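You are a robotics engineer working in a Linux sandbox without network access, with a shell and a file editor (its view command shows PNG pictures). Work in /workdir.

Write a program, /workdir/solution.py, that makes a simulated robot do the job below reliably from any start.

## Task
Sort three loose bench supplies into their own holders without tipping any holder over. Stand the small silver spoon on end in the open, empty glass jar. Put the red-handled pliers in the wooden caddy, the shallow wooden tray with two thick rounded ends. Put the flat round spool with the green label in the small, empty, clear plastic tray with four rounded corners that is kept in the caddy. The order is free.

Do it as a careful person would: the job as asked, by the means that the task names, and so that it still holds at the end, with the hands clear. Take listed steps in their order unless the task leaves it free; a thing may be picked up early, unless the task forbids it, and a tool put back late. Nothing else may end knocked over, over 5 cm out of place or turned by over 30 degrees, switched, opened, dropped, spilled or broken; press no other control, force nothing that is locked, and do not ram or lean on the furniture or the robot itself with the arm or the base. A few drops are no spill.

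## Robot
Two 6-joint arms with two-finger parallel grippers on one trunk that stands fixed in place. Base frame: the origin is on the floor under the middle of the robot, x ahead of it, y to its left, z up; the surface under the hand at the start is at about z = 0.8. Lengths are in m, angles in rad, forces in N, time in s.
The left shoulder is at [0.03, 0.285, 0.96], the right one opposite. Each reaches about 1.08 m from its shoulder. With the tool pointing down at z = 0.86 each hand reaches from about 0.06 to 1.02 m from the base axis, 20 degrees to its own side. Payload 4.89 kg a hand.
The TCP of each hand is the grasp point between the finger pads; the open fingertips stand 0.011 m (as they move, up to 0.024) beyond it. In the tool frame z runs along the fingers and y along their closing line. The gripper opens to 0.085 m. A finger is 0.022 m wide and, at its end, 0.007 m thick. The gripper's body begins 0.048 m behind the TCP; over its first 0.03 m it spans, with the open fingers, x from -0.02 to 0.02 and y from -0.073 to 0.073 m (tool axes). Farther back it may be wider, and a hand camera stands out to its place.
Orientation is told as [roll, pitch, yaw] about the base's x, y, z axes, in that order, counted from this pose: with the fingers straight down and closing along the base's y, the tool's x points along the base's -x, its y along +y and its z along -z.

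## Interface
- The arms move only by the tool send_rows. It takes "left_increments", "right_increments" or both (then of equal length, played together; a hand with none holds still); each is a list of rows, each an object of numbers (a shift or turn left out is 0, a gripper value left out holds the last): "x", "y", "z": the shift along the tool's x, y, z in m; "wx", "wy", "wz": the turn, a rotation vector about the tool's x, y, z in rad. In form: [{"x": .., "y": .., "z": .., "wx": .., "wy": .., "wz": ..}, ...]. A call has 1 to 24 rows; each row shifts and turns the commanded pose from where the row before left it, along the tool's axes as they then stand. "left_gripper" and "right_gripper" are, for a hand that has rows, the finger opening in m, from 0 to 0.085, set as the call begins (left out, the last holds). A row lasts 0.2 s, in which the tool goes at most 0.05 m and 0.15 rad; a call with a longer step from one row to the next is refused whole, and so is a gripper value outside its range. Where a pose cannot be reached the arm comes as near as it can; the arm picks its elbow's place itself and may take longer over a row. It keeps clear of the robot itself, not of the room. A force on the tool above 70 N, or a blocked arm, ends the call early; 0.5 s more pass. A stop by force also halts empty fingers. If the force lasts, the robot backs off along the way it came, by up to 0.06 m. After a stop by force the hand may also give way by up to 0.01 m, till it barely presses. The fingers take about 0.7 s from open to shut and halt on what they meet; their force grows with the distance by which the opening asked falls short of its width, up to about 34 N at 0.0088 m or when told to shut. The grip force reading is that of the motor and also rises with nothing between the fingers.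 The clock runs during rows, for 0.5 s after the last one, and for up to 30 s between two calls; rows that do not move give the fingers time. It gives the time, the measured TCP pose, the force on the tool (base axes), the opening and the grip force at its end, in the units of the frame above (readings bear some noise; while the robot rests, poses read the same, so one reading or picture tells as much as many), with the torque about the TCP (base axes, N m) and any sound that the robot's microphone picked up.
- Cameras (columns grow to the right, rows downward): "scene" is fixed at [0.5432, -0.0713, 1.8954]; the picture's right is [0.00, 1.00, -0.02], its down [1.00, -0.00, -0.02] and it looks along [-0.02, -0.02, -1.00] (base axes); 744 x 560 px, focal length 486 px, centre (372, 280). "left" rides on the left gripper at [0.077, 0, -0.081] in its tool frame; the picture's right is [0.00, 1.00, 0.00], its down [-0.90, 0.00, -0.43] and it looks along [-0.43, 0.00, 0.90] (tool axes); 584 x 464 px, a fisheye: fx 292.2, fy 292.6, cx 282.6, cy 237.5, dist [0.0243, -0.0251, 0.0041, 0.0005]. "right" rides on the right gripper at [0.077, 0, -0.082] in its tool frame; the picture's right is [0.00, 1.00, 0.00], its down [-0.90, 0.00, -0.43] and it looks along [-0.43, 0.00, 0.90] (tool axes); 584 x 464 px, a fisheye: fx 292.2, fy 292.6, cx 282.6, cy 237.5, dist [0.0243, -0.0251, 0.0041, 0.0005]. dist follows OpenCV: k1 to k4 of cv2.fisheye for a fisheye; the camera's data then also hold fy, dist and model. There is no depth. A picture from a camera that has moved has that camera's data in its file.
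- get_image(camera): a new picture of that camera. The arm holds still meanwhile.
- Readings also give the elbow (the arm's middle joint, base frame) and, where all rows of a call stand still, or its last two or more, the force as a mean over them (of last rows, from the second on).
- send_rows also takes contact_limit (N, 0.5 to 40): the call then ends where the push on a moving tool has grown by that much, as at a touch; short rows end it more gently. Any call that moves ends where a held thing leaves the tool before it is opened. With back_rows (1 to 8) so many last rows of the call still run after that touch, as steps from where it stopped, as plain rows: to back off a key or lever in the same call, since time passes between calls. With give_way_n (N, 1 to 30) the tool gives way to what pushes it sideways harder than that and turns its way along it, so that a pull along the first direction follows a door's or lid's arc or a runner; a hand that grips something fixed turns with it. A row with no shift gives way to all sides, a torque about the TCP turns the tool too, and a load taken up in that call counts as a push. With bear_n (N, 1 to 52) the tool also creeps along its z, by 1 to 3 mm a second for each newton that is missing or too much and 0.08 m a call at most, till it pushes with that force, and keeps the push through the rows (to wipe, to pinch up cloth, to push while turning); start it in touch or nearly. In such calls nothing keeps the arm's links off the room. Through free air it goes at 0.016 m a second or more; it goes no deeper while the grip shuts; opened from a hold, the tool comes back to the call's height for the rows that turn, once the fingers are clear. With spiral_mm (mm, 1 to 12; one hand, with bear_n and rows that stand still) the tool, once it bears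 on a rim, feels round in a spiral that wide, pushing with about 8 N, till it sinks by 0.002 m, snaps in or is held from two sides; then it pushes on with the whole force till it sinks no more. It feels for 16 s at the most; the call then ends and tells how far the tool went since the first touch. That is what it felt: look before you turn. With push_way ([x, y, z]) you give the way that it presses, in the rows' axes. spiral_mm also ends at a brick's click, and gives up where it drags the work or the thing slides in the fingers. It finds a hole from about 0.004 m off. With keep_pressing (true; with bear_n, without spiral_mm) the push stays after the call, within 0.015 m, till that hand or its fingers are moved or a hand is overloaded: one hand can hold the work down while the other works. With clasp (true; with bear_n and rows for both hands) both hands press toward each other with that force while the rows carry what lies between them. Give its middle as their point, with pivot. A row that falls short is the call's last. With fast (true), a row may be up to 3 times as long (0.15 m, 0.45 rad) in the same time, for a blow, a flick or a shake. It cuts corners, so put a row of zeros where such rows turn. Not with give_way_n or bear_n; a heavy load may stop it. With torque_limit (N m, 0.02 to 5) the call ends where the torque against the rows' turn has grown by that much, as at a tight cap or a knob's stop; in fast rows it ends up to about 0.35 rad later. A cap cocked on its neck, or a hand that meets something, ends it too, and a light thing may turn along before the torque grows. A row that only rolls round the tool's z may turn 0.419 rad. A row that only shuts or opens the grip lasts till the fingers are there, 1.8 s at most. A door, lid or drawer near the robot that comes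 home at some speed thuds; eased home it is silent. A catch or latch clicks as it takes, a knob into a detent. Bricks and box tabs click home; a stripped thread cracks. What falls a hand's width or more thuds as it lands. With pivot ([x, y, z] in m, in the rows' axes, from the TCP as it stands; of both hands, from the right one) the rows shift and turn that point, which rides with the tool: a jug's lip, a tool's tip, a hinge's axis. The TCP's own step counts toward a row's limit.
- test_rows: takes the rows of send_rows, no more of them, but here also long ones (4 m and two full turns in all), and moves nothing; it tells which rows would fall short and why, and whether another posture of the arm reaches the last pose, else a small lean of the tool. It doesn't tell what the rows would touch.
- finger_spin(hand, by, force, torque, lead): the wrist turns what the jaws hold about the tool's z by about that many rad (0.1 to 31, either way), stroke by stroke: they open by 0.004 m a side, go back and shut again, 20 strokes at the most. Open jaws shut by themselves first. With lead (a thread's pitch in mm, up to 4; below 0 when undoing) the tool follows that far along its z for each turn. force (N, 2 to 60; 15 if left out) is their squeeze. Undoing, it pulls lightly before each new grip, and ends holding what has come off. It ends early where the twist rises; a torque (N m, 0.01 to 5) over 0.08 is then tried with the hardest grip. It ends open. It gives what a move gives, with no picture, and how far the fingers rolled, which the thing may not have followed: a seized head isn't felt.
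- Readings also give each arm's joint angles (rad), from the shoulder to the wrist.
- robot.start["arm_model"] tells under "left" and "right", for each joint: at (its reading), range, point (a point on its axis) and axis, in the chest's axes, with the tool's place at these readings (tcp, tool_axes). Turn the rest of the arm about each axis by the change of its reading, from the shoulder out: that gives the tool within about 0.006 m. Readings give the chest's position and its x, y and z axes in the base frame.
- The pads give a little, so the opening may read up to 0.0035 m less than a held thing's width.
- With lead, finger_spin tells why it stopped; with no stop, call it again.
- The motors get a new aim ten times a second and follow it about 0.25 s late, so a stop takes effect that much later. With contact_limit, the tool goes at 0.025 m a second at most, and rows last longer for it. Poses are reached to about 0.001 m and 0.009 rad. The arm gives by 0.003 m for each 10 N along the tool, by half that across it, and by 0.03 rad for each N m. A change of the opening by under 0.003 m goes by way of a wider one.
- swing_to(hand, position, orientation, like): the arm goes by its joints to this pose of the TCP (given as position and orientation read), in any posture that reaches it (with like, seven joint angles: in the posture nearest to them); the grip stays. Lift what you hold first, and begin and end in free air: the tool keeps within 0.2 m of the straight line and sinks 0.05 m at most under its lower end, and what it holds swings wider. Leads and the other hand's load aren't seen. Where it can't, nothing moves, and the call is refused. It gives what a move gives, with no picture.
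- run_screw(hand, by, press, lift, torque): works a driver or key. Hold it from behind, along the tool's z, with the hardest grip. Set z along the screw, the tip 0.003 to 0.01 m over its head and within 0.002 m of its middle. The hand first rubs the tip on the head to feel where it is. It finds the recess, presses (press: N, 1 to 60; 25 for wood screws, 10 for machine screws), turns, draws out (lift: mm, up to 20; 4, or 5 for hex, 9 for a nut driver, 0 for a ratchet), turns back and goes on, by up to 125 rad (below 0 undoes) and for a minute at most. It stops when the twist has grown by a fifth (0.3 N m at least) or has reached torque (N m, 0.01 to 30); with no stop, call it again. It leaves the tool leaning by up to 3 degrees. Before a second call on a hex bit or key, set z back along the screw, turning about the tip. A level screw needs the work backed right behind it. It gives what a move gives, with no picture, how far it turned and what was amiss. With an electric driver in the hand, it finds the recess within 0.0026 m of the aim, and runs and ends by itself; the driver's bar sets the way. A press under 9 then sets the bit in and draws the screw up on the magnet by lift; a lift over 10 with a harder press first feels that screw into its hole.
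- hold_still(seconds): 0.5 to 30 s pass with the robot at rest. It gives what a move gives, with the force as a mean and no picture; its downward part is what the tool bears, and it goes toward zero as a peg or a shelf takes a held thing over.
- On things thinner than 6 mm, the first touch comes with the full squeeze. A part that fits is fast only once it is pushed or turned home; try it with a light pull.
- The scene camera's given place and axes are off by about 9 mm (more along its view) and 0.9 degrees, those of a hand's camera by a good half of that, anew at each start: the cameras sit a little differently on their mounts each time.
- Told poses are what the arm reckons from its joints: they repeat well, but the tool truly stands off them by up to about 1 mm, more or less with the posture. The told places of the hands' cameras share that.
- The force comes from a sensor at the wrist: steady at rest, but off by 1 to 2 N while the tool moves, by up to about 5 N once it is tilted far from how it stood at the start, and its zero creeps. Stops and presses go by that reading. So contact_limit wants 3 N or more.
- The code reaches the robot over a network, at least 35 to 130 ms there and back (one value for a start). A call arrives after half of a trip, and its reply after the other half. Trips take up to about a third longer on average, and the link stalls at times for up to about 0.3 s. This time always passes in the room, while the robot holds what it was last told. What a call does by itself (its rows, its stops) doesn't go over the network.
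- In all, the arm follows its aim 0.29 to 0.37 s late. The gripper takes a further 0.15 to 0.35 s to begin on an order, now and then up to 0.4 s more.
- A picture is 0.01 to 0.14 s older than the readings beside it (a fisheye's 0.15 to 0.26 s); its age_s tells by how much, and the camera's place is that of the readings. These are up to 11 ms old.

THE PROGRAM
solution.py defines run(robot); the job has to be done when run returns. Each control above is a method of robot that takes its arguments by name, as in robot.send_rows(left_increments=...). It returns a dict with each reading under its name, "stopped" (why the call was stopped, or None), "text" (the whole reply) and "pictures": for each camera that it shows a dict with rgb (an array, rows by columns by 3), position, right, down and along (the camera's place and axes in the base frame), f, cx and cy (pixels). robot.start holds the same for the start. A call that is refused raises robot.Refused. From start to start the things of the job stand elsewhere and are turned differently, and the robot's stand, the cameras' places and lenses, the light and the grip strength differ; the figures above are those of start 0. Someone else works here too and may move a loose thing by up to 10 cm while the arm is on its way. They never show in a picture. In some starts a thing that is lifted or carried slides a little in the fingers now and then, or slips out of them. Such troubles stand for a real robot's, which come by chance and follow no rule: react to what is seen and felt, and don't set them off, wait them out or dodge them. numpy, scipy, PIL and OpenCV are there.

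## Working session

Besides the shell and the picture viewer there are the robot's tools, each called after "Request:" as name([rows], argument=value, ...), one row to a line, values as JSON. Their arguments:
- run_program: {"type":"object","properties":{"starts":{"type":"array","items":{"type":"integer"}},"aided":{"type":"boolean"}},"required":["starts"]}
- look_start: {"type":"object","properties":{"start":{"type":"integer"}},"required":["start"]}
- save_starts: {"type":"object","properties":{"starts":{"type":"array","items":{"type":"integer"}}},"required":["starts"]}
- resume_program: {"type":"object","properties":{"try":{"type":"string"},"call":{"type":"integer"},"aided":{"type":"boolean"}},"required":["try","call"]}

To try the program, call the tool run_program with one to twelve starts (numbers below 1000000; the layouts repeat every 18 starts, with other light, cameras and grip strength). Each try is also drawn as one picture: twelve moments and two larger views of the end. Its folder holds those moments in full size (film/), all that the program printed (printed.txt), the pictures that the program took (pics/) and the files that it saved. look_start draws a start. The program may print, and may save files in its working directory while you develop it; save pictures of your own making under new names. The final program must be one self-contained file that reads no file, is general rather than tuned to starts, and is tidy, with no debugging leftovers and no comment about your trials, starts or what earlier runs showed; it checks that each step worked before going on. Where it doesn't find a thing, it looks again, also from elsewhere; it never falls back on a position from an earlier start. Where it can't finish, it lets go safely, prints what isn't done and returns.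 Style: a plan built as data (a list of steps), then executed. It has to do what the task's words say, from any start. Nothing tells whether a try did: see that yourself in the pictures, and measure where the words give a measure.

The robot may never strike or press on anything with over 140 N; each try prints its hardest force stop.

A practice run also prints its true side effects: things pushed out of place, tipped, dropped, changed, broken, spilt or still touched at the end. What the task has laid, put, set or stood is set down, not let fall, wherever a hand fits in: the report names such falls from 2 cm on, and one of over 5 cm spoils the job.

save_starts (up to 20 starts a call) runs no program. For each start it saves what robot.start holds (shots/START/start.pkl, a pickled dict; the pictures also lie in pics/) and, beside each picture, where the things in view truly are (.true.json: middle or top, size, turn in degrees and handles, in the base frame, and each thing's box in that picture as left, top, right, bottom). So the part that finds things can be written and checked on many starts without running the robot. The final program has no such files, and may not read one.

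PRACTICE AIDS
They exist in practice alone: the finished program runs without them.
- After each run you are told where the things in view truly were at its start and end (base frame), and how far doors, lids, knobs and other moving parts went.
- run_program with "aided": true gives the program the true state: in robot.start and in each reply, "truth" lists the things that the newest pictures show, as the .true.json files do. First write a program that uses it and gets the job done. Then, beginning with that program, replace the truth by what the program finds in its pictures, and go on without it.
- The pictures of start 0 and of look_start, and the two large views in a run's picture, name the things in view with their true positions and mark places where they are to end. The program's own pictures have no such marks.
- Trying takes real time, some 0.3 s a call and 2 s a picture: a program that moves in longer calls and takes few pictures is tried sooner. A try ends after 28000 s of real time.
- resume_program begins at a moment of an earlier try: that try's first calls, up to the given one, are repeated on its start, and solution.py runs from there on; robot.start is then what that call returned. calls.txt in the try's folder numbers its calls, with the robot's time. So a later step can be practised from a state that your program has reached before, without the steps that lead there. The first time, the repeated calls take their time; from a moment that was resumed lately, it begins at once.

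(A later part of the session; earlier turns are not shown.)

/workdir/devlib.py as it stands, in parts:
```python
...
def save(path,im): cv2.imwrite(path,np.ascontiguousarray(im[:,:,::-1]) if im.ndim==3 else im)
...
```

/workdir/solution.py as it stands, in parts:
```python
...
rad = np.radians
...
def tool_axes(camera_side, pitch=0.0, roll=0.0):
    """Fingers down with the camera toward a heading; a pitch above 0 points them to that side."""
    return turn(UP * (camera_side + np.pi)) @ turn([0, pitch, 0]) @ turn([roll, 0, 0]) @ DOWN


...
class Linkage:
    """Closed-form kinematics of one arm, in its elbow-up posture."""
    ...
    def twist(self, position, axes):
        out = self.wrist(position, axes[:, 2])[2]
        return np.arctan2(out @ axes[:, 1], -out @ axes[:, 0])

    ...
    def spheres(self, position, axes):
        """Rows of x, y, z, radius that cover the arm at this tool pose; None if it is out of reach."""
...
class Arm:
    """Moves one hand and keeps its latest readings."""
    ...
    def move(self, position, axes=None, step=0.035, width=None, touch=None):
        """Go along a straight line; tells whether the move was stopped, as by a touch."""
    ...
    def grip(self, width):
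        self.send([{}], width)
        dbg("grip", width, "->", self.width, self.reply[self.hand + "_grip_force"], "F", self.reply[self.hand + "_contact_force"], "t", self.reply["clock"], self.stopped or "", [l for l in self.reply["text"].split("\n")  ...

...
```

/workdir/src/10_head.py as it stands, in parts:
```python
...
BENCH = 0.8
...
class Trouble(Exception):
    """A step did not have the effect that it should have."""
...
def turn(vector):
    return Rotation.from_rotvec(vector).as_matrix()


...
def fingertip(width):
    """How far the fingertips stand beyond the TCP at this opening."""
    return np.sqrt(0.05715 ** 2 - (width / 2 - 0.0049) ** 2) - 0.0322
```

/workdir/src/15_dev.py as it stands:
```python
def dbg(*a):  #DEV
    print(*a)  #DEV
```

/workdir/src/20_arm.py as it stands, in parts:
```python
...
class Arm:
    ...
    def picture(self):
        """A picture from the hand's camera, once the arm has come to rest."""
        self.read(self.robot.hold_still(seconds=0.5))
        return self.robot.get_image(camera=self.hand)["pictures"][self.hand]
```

View /tmp/a.png

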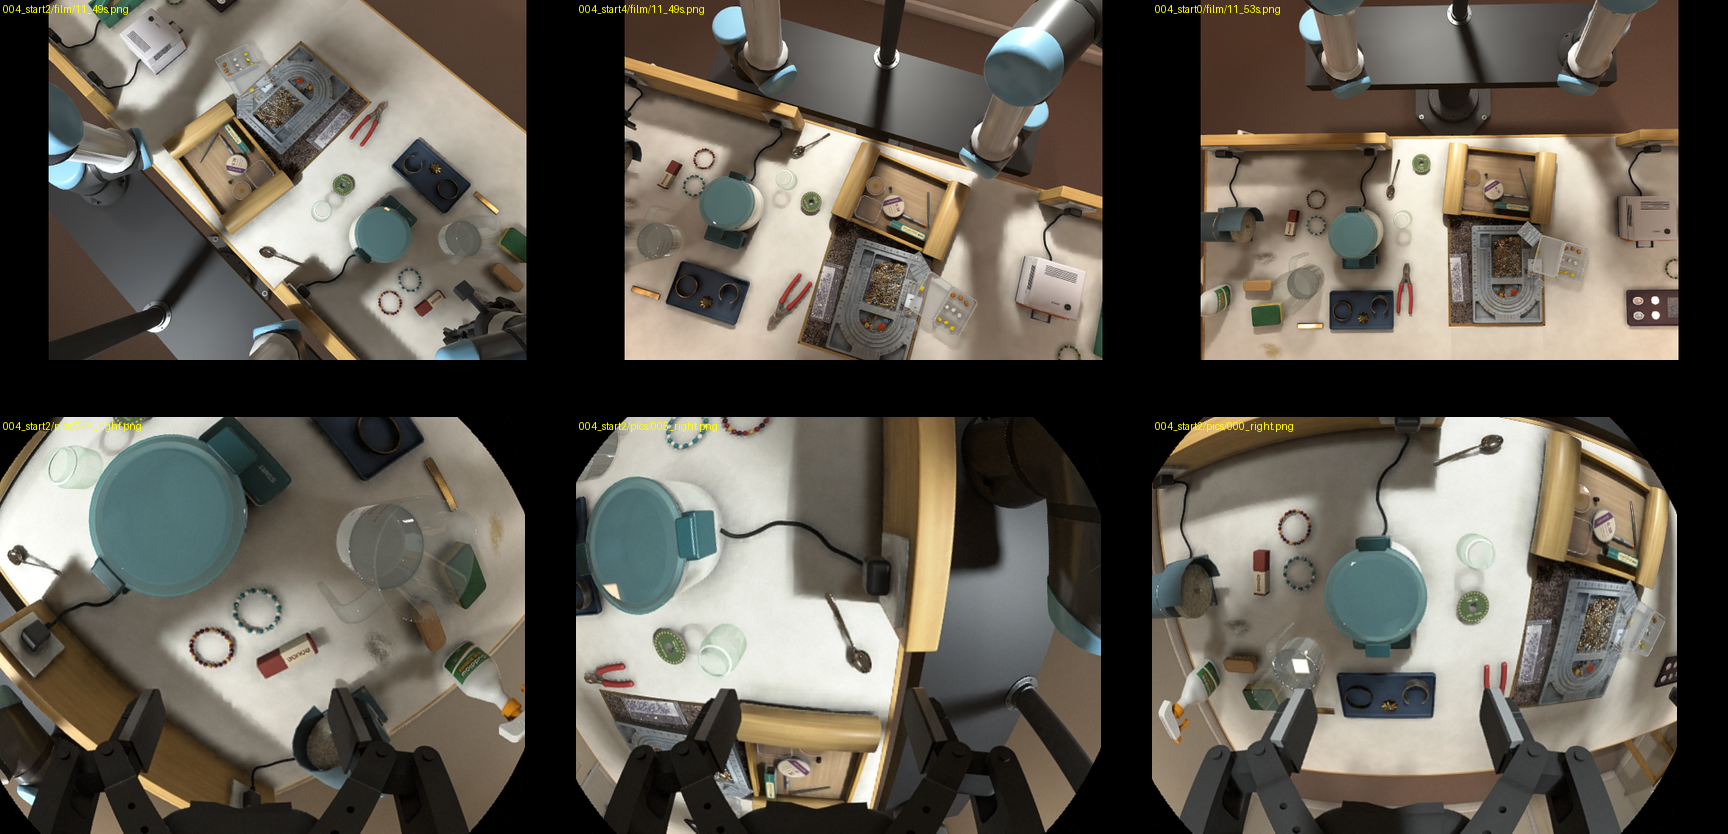

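```bash
cd /workdir && cat > src/30_view.py <<'E'

# ---------------------------------------------------------------- pictures

def hand_boxes(width):
    """The gripper and its camera as boxes (low corner, high corner) in the tool frame."""
    half, tip = width / 2, fingertip(width)
    boxes = [((-0.038, -0.043, -0.15), (0.038, 0.043, -0.07)),
             ((0.03, -0.014, -0.15), (0.09, 0.014, -0.11)),
             ((0.058, -0.022, -0.125), (0.102, 0.022, -0.072))]
    for inner, outer, deep, front, back in ((half, half + 0.008, 0.011, tip, tip - 0.02),
                                            (half, half + 0.013, 0.011, tip - 0.02, tip - 0.038),
                                            (half, half + 0.033, 0.019, tip - 0.038, tip - 0.058),
                                            (half * 0.5, 0.05 + half * 0.56, 0.02, tip - 0.058, tip - 0.078),
                                            (0, 0.068 + half * 0.12, 0.02, tip - 0.078, -0.1)):
        boxes += [((-deep, inner, back), (deep, outer, front)), ((-deep, -outer, back), (deep, -inner, front))]
    return np.array(boxes)


def hand_points(width, spacing=0.008):
    """Points all over the gripper, in the tool frame."""
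    clouds = []
    for low, high in hand_boxes(width):
        ticks = [np.linspace(a, b, 2 + int((b - a) / spacing)) for a, b in zip(low, high)]
        grid = np.stack(np.meshgrid(*ticks, indexing="ij"), -1).reshape(-1, 3)
        clouds.append(grid[((grid == low) | (grid == high)).any(1)])
    return np.vstack(clouds)


class View:
    """A picture of a hand camera with the poses of camera and tool."""

    def __init__(self, picture, position, axes, width):
        self.rgb = np.ascontiguousarray(picture["rgb"])
        self.focal = np.array([picture["f"], picture["fy"]])
        self.centre = np.array([picture["cx"], picture["cy"]])
        self.dist = np.array(picture["dist"])
        self.told = (np.array(picture["position"]),
                     np.stack([picture["right"], picture["down"], picture["along"]], 1))
        self.tool, self.width = (position, axes), width
        self.correct(np.zeros(6))

    def correct(self, mount):
        """Apply the error of the camera's mount: a shift and a turn in the camera's own axes."""
        self.origin = self.told[0] + self.told[1] @ mount[:3]
        self.axes = self.told[1] @ turn(mount[3:])
        rows, columns = self.rgb.shape[:2]
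        v, u = np.mgrid[:rows, :columns]
        clear = (np.hypot(u - self.centre[0], v - self.centre[1]) < 0.96 * self.focal[0]).astype(np.uint8)
        clear[[0, -1]], clear[:, [0, -1]] = 0, 0
        for low, high in hand_boxes(self.width)[[0, *range(3, 13)]]:
            corners = np.array(list(itertools.product(*np.linspace(low - 0.001, high + 0.001, 3).T)))
            outline = self.project(self.tool[0] + corners @ self.tool[1].T)
            cv2.fillConvexPoly(clear, cv2.convexHull(outline.astype(np.int32)), 0)
        self.clear = clear

    def stretch(self, angle):
        s = angle * angle
        return 1 + s * (self.dist[0] + s * (self.dist[1] + s * (self.dist[2] + s * self.dist[3])))

    def project(self, points):
        local = (points - self.origin) @ self.axes
        across = np.hypot(local[..., 0], local[..., 1]) + 1e-9
        angle = np.arctan2(across, local[..., 2])
        return local[..., :2] * (angle * self.stretch(angle) / across)[..., None] * self.focal + self.centre

    def rays(self, pixels):
        """Directions in the camera's own axes."""
        flat = (pixels - self.centre) / self.focal
        radius = np.linalg.norm(flat, axis=-1, keepdims=True) + 1e-12
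        angle = radius
        for _ in range(6):
            angle = radius / self.stretch(angle)
        return np.concatenate([flat * np.sin(angle) / radius, np.cos(angle)], -1)

    def sample(self, points, image=None):
        """The picture at a 2D array of points, and where it shows the room, not the gripper."""
        pixels = self.project(points).astype(np.float32)
        return (cv2.remap(self.rgb if image is None else image, pixels, None, cv2.INTER_LINEAR),
                cv2.remap(self.clear, pixels, None, cv2.INTER_NEAREST) > 0)

    def gaze(self):
        """Where the middle of the picture lies on the bench."""
        return self.origin + self.axes[:, 2] * (BENCH - self.origin[2]) / min(self.axes[2, 2], -0.5)


class Grid:
    """A level raster; rows run along x and columns along y."""

    def __init__(self, low, high, cell):
        self.low, self.cell = np.array(low[:2], float), cell
        self.shape = tuple(np.ceil((np.array(high[:2]) - self.low) / cell).astype(int) + 1)
        self.xy = self.low + cell * np.stack(np.mgrid[:self.shape[0], :self.shape[1]], -1)

    @classmethod
    def around(cls, centre, reach, cell):
        return cls(centre[:2] - reach, centre[:2] + reach, cell)

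    def at(self, z):
        return np.dstack([self.xy, np.broadcast_to(z, self.shape)])

    def index(self, points):
        return (points[..., :2] - self.low) / self.cell


def match_views(views):
    """Features seen in two views: the views' numbers and the rays in each camera's axes."""
    sift, found = cv2.SIFT_create(1500, contrastThreshold=0.015), []
    for view in views:
        grid = Grid.around(view.gaze(), 0.36, 0.0009)
        colour, clear = view.sample(grid.at(BENCH + 0.01))
        keys, codes = sift.detectAndCompute(cv2.cvtColor(colour, cv2.COLOR_RGB2GRAY),
                                            cv2.erode(clear.astype(np.uint8), np.ones((25, 25))))
        spots = grid.low + grid.cell * (np.array([key.pt[::-1] for key in keys]).reshape(-1, 2) - 0.25)
        found.append((spots, view.rays(view.project(np.c_[spots, np.full(len(spots), BENCH + 0.01)])), codes))
    pairs = []
    for (i, a), (j, b) in itertools.combinations(enumerate(found), 2):
        if min(len(a[0]), len(b[0])) > 1:
            pairs += [(i, j, *a[1][m.queryIdx], *b[1][m.trainIdx])
                      for m, second in cv2.BFMatcher().knnMatch(a[2], b[2], k=2)
                      if m.distance < 0.72 * second.distance
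                      and np.linalg.norm(a[0][m.queryIdx] - b[0][m.trainIdx]) < 0.04]
    return np.array(pairs).reshape(-1, 8)


def calibrate(views):
    """The error of the camera's mount that makes the rays to shared features meet."""
    pairs = match_views(views)
    if len(pairs) < 150:
        raise Trouble("the views share too few features to calibrate the camera")
    first, second = pairs[:, :2].astype(int).T
    origins, axes = (np.array([view.told[k] for view in views]) for k in (0, 1))

    def gaps(mount):
        turned, moved = axes @ turn(mount[3:]), origins + axes @ mount[:3]
        a = np.einsum("nij,nj->ni", turned[first], pairs[:, 2:5])
        b = np.einsum("nij,nj->ni", turned[second], pairs[:, 5:8])
        base = moved[second] - moved[first]
        scale = np.hypot(np.linalg.norm(np.cross(base, a), axis=1), np.linalg.norm(np.cross(base, b), axis=1))
        return (base * np.cross(a, b)).sum(1) / scale

    mount = np.zeros(6)
    for tolerance in (0.02, 0.004, 0.0012):
        mount = least_squares(gaps, mount, loss="cauchy", f_scale=tolerance, x_scale=0.01).x
    dbg("mount", np.round(mount * 1e3, 1), len(pairs), "px", round(np.median(abs(gaps(mount))) * 292, 2))  #DEV
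    return mount

E
cat > build.sh <<'E'
#!/bin/bash
cd /workdir; cat src/[0-9]*.py > sol_dev.py
E
chmod +x build.sh; ./build.sh
cat > dev2.py <<'E'
import pickle,numpy as np,cv2,time,os
import sol_dev as S
from devlib import truth,save
def survey(s,run='004',sel=None,cal=True):
    d=pickle.load(open(f'/workdir/runs/{run}_start{s}/survey.pkl','rb'))
    V=[S.View(v['pic'],v['p'],v['R'],v['w']) for v in d['views']]
    f=f'/tmp/mount_{run}_{s}.npy'
    if cal:
        if not os.path.exists(f): np.save(f,S.calibrate(V))
        for v in V: v.correct(np.load(f))
    return [V[i] for i in sel] if sel else V
E
python3 - <<'E'
from dev2 import *
for s in range(6):
    V=survey(s,cal=False); t=time.time(); m=S.calibrate(V); np.save(f'/tmp/mount_004_{s}.npy',m); print(time.time()-t)
    S.calibrate(V[0::2]); S.calibrate(V[1::2])
V=survey(0)
ims=[]
for v in V[:3]:
    im=v.rgb.copy(); e=cv2.Canny(v.clear*255,50,100)>0; im[e]=(255,0,0); ims.append(im)
save('/tmp/a.png',np.hstack(ims))
E
```

```text
mount [  3.4   0.3 -11.7  -3.6   1.8  -7.5] 831 px 0.24
3.2454471588134766
mount [  3.1  -0.4 -11.   -4.8   2.7  -8. ] 202 px 0.22
mount [  3.5  -0.  -12.4  -4.9   1.3  -8.2] 170 px 0.21
mount [ 6.3  0.3  6.8  9.9 -2.6  2.9] 640 px 0.33
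3.682840347290039
mount [ 7.   0.3  7.1 10.3 -4.6  2.6] 197 px 0.23Traceback (most recent call last):
  File "<stdin>", line 4, in <module>
  File "/workdir/sol_dev.py", line 290, in calibrate
    raise Trouble("the views share too few features to calibrate the camera")
sol_dev.Trouble: the views share too few features to calibrate the camera
```

View /tmp/a.png

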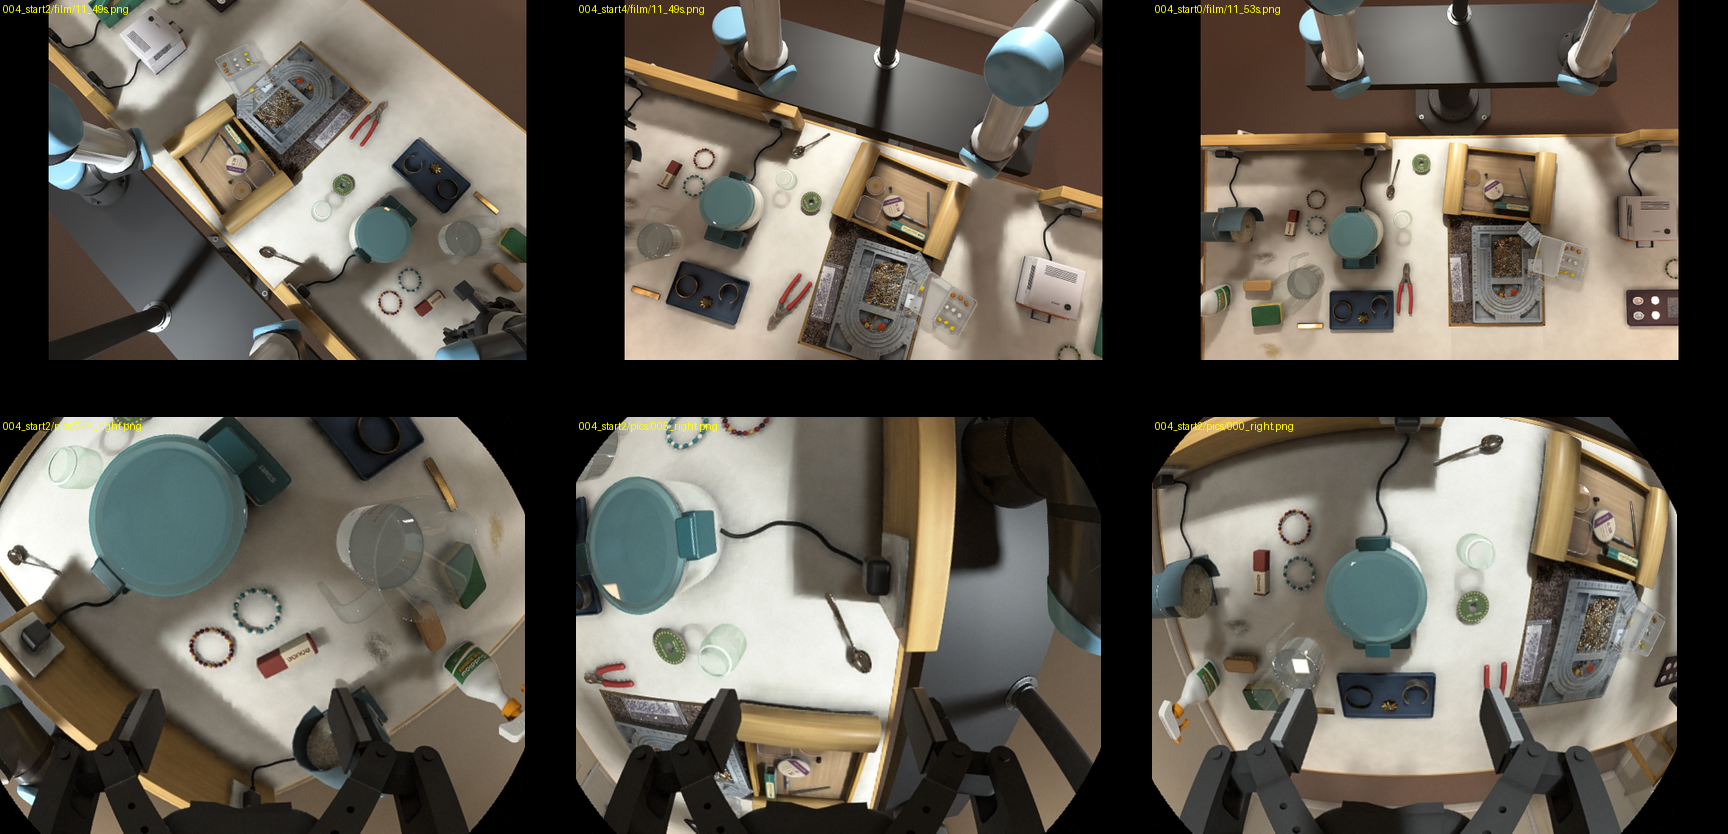

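```bash
cd /workdir && sed -i 's/len(pairs) < 150/len(pairs) < 60/' src/30_view.py && ./build.sh && python3 - <<'E'
from dev2 import *
for s in range(6):
    V=survey(s,cal=False); t=time.time(); m=S.calibrate(V); np.save(f'/tmp/mount_004_{s}.npy',m); print()
    S.calibrate(V[0::2]); S.calibrate(V[1::2]); print()
V=survey(0)
ims=[]
for v in [V[1],V[6],survey(1)[6]]:
    im=v.rgb.copy(); e=cv2.Canny(v.clear*255,50,100)>0; im[e]=(255,0,0); ims.append(im)
save('/tmp/a.png',np.hstack(ims))
E
```

```text
mount [  3.4   0.3 -11.7  -3.6   1.8  -7.5] 831 px 0.24

mount [  3.1  -0.4 -11.   -4.8   2.7  -8. ] 202 px 0.22
mount [  3.5  -0.  -12.4  -4.9   1.3  -8.2] 170 px 0.21

mount [ 6.3  0.3  6.8  9.9 -2.6  2.9] 640 px 0.33

mount [ 7.   0.3  7.1 10.3 -4.6  2.6] 197 px 0.23
mount [ 5.3  0.7  6.3 10.4  0.4  5.3] 107 px 0.39

mount [  5.6  -5.2 -10.4   6.3  -0.9   9.2] 1026 px 0.29

mount [  5.5  -5.4 -10.3   6.   -0.7   8.6] 193 px 0.37
mount [  5.   -4.9 -10.5   6.    1.3   9.9] 228 px 0.35

mount [-3.6  4.3 -7.6  7.8  4.9 -5. ] 964 px 0.26

mount [-3.8  3.6 -7.6  5.9  5.4 -4.5] 177 px 0.34
mount [-3.1  3.5 -7.7  5.1  3.4 -5.4] 256 px 0.22

mount [-1.5  4.   3.4 -1.7  2.4  2.3] 912 px 0.29

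mount [-2.3  4.4  3.3 -0.7  4.1  3.3] 173 px 0.28
mount [-2.   3.4  3.9 -2.2  3.1  1.5] 212 px 0.37

mount [ 4.4 -1.   6.4  0.5 -4.9 -4.3] 663 px 0.38

mount [ 3.3 -0.2  7.3  3.1 -2.5 -3.3] 131 px 0.47
mount [ 4.2 -0.8  6.1  2.2 -4.4 -6.7] 139 px 0.47
```

View /tmp/a.png

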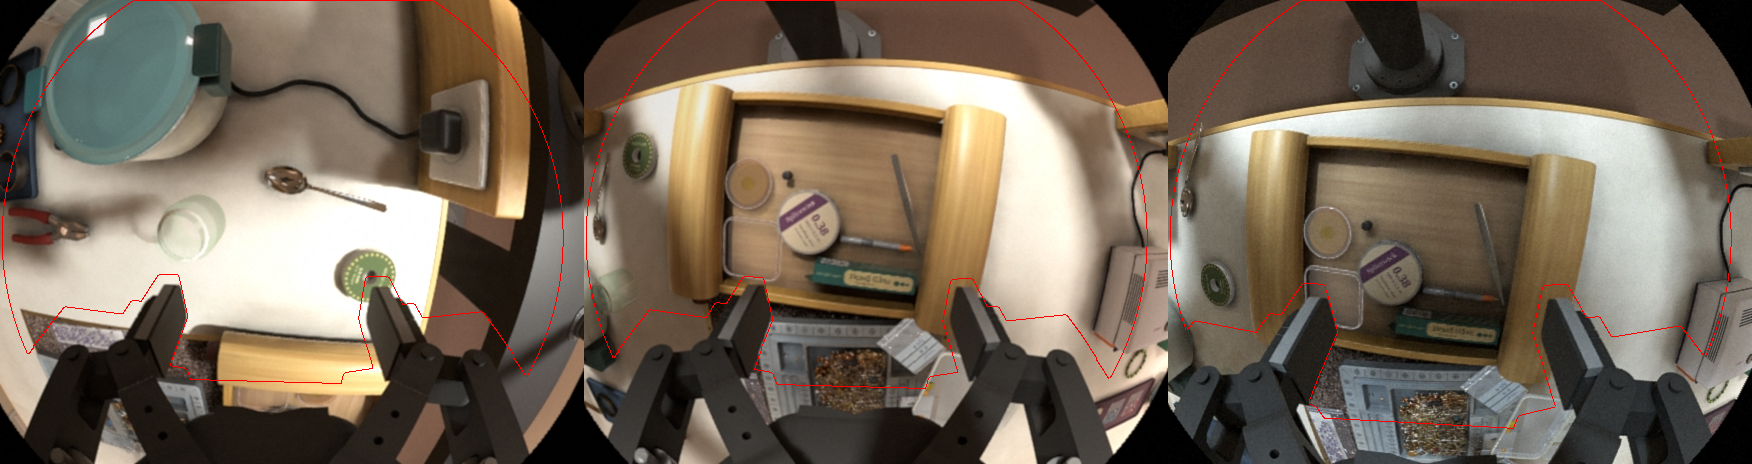

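```bash
cd /workdir && cat > st.py <<'E'
from dev2 import *
from scipy import ndimage
import sys
def sweep(V,grid,levels):
    L=[cv2.GaussianBlur(np.log(v.rgb.astype(np.float32)+20),(0,0),1.0) for v in V]
    Sv=[];Nv=[]
    for z in levels:
        P=grid.at(z); tot=0;sq=0;n=0
        for v,l in zip(V,L):
            c,ok=v.sample(P,l)
            ok&=np.linalg.norm(grid.xy-v.origin[:2],axis=2)<1.5*(v.origin[2]-z)
            ok=cv2.erode(ok.astype(np.uint8),np.ones((7,7))).astype(np.float32)
            d=c-cv2.GaussianBlur(c,(0,0),1.5)
            d/=np.sqrt(cv2.blur((d*d).sum(2),(5,5))+0.03**2)[...,None]
            d*=ok[...,None]
            tot=tot+d; sq=sq+(d*d).sum(2); n=n+ok
        s=cv2.blur((tot*tot).sum(2)-sq,(3,3))/np.maximum(n*(n-1),1)
        Sv.append(s);Nv.append(n)
    return np.array(Sv),np.array(Nv)
if __name__=='__main__':
  out=[]
  for s in map(int,sys.argv[1:]):
    V=survey(s); g=S.Grid((0.12,-0.55),(1.1,0.4),0.003); lv=np.arange(0.796,1.0,0.004)
    t=time.time(); Sv,Nv=sweep(V,g,lv); print(time.time()-t); np.savez(f'/tmp/sw{s}.npz',S=Sv,N=Nv)
    Sv[Nv<3]=0
    h=lv[Sv.argmax(0)]; ok=Sv.max(0)>0.4
    im=cv2.applyColorMap(np.clip((h-0.79)/0.21*255,0,255).astype(np.uint8),cv2.COLORMAP_TURBO)[...,::-1]*ok[...,None]
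    cs=[v.sample(g.at(0.805)) for v in V]
    with np.errstate(all='ignore'): m=np.nan_to_num(np.nanmedian([np.where(o[...,None],c,np.nan) for c,o in cs],0)).astype(np.uint8)
    n=np.repeat((Nv[35]*30).clip(0,255).astype(np.uint8)[...,None],3,2)
    out.append(np.hstack([m,im,n]))
  save('/tmp/a.png',cv2.resize(np.vstack(out),None,fx=1.7,fy=1.7,interpolation=cv2.INTER_NEAREST))
E
python3 st.py 0 2 2>&1 | grep -v -i warn
```

```text
  with np.errstate(all='ignore'): m=np.nan_to_num(np.nanmedian([np.where(o[...,None],c,np.nan) for c,o in cs],0)).astype(np.uint8)
11.574703931808472
10.813068866729736
```

View /tmp/a.png

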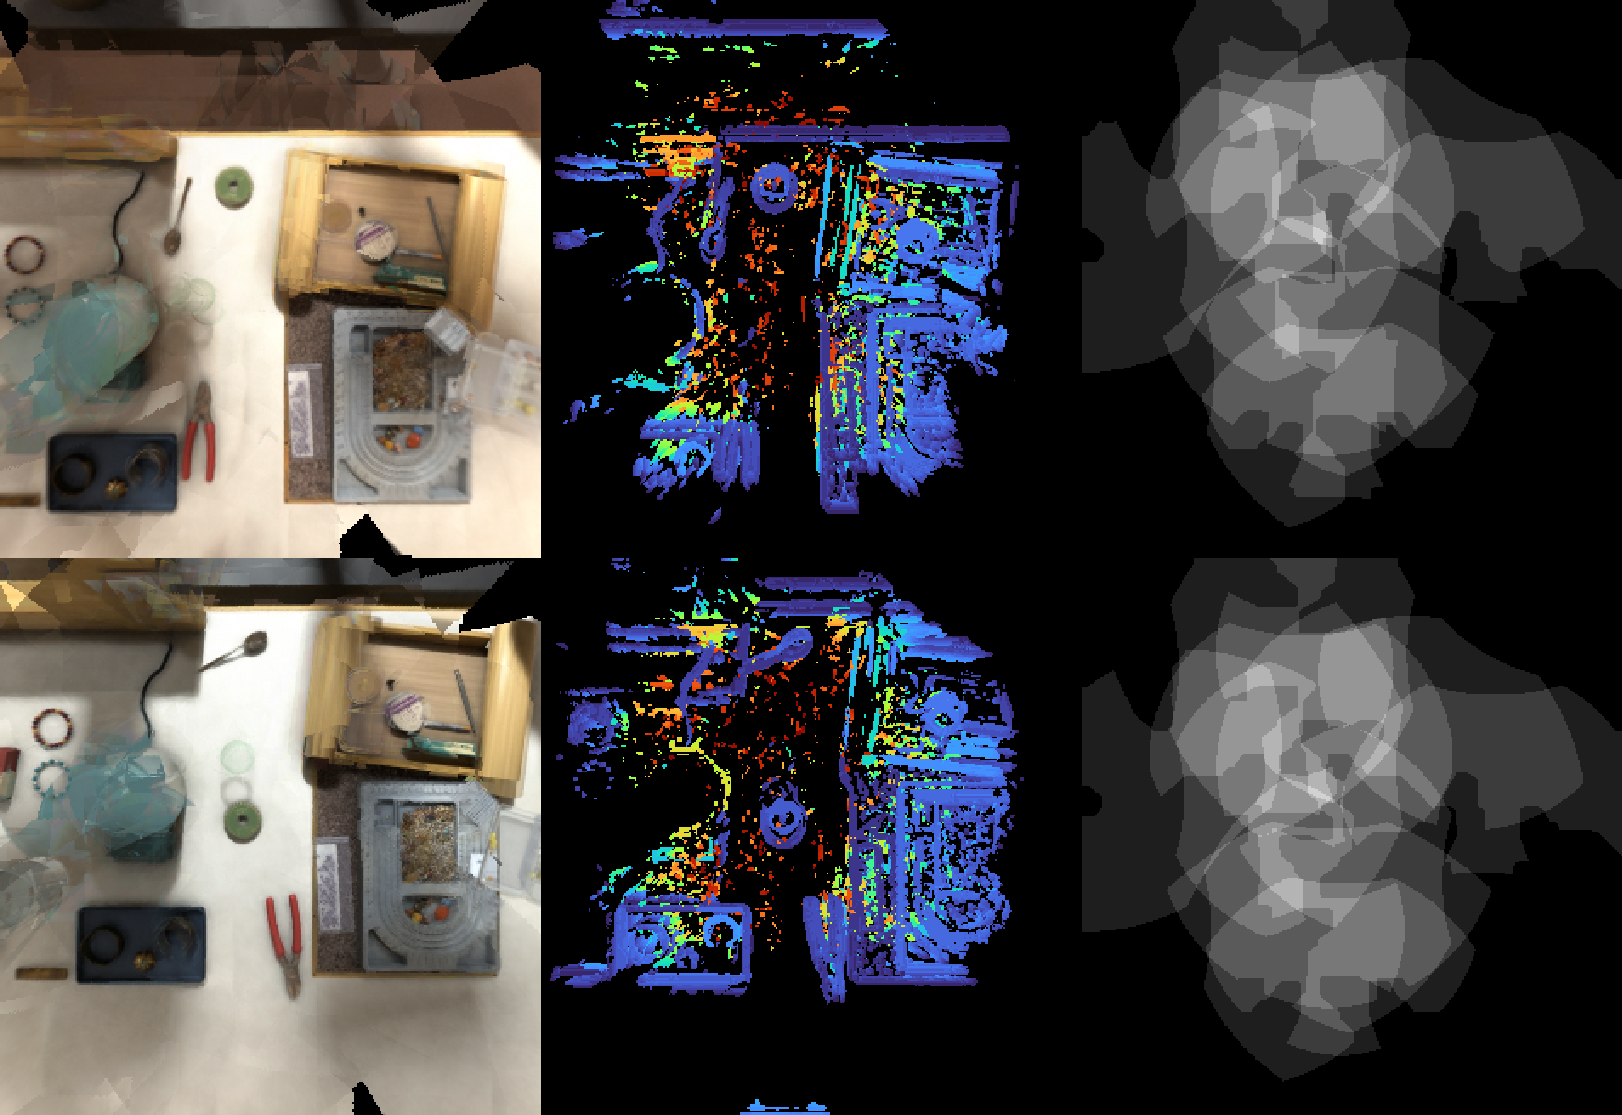

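```bash
cd /workdir && cat > src/15_dev.py <<'E'
def dbg(*a):  #DEV
    with open("log.txt", "a") as f:  #DEV
        print(*a, file=f)  #DEV
E
./build.sh; cat sol_dev.py - > solution.py <<'E'
def run(robot):
    import pickle
    L=Arm(robot,'left'); a=Arm(robot,'right')
    L.move([0.45,0.48,1.25],tool_axes(rad(200)),step=0.045)
    out=[]
    V=[(0.55,-0.28,1.12,-90,0),(0.36,-0.28,1.14,-100,10),
       (0.23,-0.14,1.17,180,5),(0.29,-0.20,1.17,180,5),(0.355,-0.14,1.17,180,5),(0.42,-0.20,1.17,180,5),(0.485,-0.14,1.17,180,5),(0.55,-0.20,1.17,180,0),(0.615,-0.14,1.17,180,0),(0.68,-0.20,1.16,180,-5),(0.745,-0.13,1.15,180,-15),(0.80,-0.19,1.12,180,-20),
       (0.72,-0.02,1.12,90,0),(0.48,0.0,1.12,90,-15),(0.50,0.15,1.12,170,15),(0.36,0.13,1.12,180,-5)]
    for x,y,z,side,pitch in V:
        R=tool_axes(rad(side),rad(pitch)); p=np.array([x,y,z])-R@[0.077,0,-0.082]
        dbg('reach',a.linkage.spheres(p,R) is not None, a.linkage.twist(p,R))
        a.move(p,R,step=0.045)
        pic=a.picture()
        out.append(dict(pic=pic,p=a.position,R=a.axes,w=a.width))
    pickle.dump(dict(views=out),open('survey.pkl','wb'))
    if abs(robot.start['left_position'][0]-0.5324)<0.001:
        side=[]
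        a.move([0.55,-0.05,1.08],tool_axes(rad(180)))
        R=tool_axes(rad(90),rad(-65)); p=np.array([0.55,0.27,1.17])-R@[0.077,0,-0.082]
        L.move(p,R)
        for sd,w in((180,0.085),(90,0.085),(90,0.03),(90,0.0)):
            a.move([0.55,-0.05,1.08],tool_axes(rad(sd)),width=w); a.grip(w)
            side.append(dict(pic=L.picture(),lp=L.position,lR=L.axes,p=a.position,R=a.axes,w=a.width))
        pickle.dump(side,open('side.pkl','wb'))
E
python3 - <<'E'
import pickle,numpy as np,solution as S
d=pickle.load(open('shots/0/start.pkl','rb'));k=S.Linkage(d,'right')
for x,y,z,side,pitch in [(0.55,-0.28,1.12,-90,0),(0.36,-0.28,1.14,-100,10),
       (0.23,-0.14,1.17,180,5),(0.29,-0.20,1.17,180,5),(0.355,-0.14,1.17,180,5),(0.42,-0.20,1.17,180,5),(0.485,-0.14,1.17,180,5),(0.55,-0.20,1.17,180,0),(0.615,-0.14,1.17,180,0),(0.68,-0.20,1.16,180,-5),(0.745,-0.13,1.15,180,-15),(0.80,-0.19,1.12,180,-20),
       (0.72,-0.02,1.12,90,0),(0.48,0.0,1.12,90,-15),(0.50,0.15,1.12,170,15),(0.36,0.13,1.12,180,-5)]:
    R=S.tool_axes(S.rad(side),S.rad(pitch)); p=np.array([x,y,z])-R@[0.077,0,-0.082]; print(p.round(3),k.spheres(p,R) is not None,round(k.twist(p,R),2))
E
```

```text
[ 0.55  -0.203  1.038] True -1.41
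[ 0.371 -0.219  1.046] True -1.08
[ 0.3   -0.14   1.082] True 0.46
[ 0.36  -0.2    1.082] True 0.25
[ 0.425 -0.14   1.082] True 0.34
[ 0.49  -0.2    1.082] True 0.18
[ 0.555 -0.14   1.082] True 0.27
[ 0.627 -0.2    1.088] True 0.15
[ 0.692 -0.14   1.088] True 0.22
[ 0.764 -0.2    1.085] True 0.12
[ 0.841 -0.13   1.091] True 0.2
[ 0.9   -0.19   1.069] True 0.12
[ 0.72  -0.097  1.038] True 1.84
[ 0.48  -0.096  1.061] True 2.09
[0.552 0.141 1.021] True 0.77
[0.444 0.13  1.045] True 0.78
```

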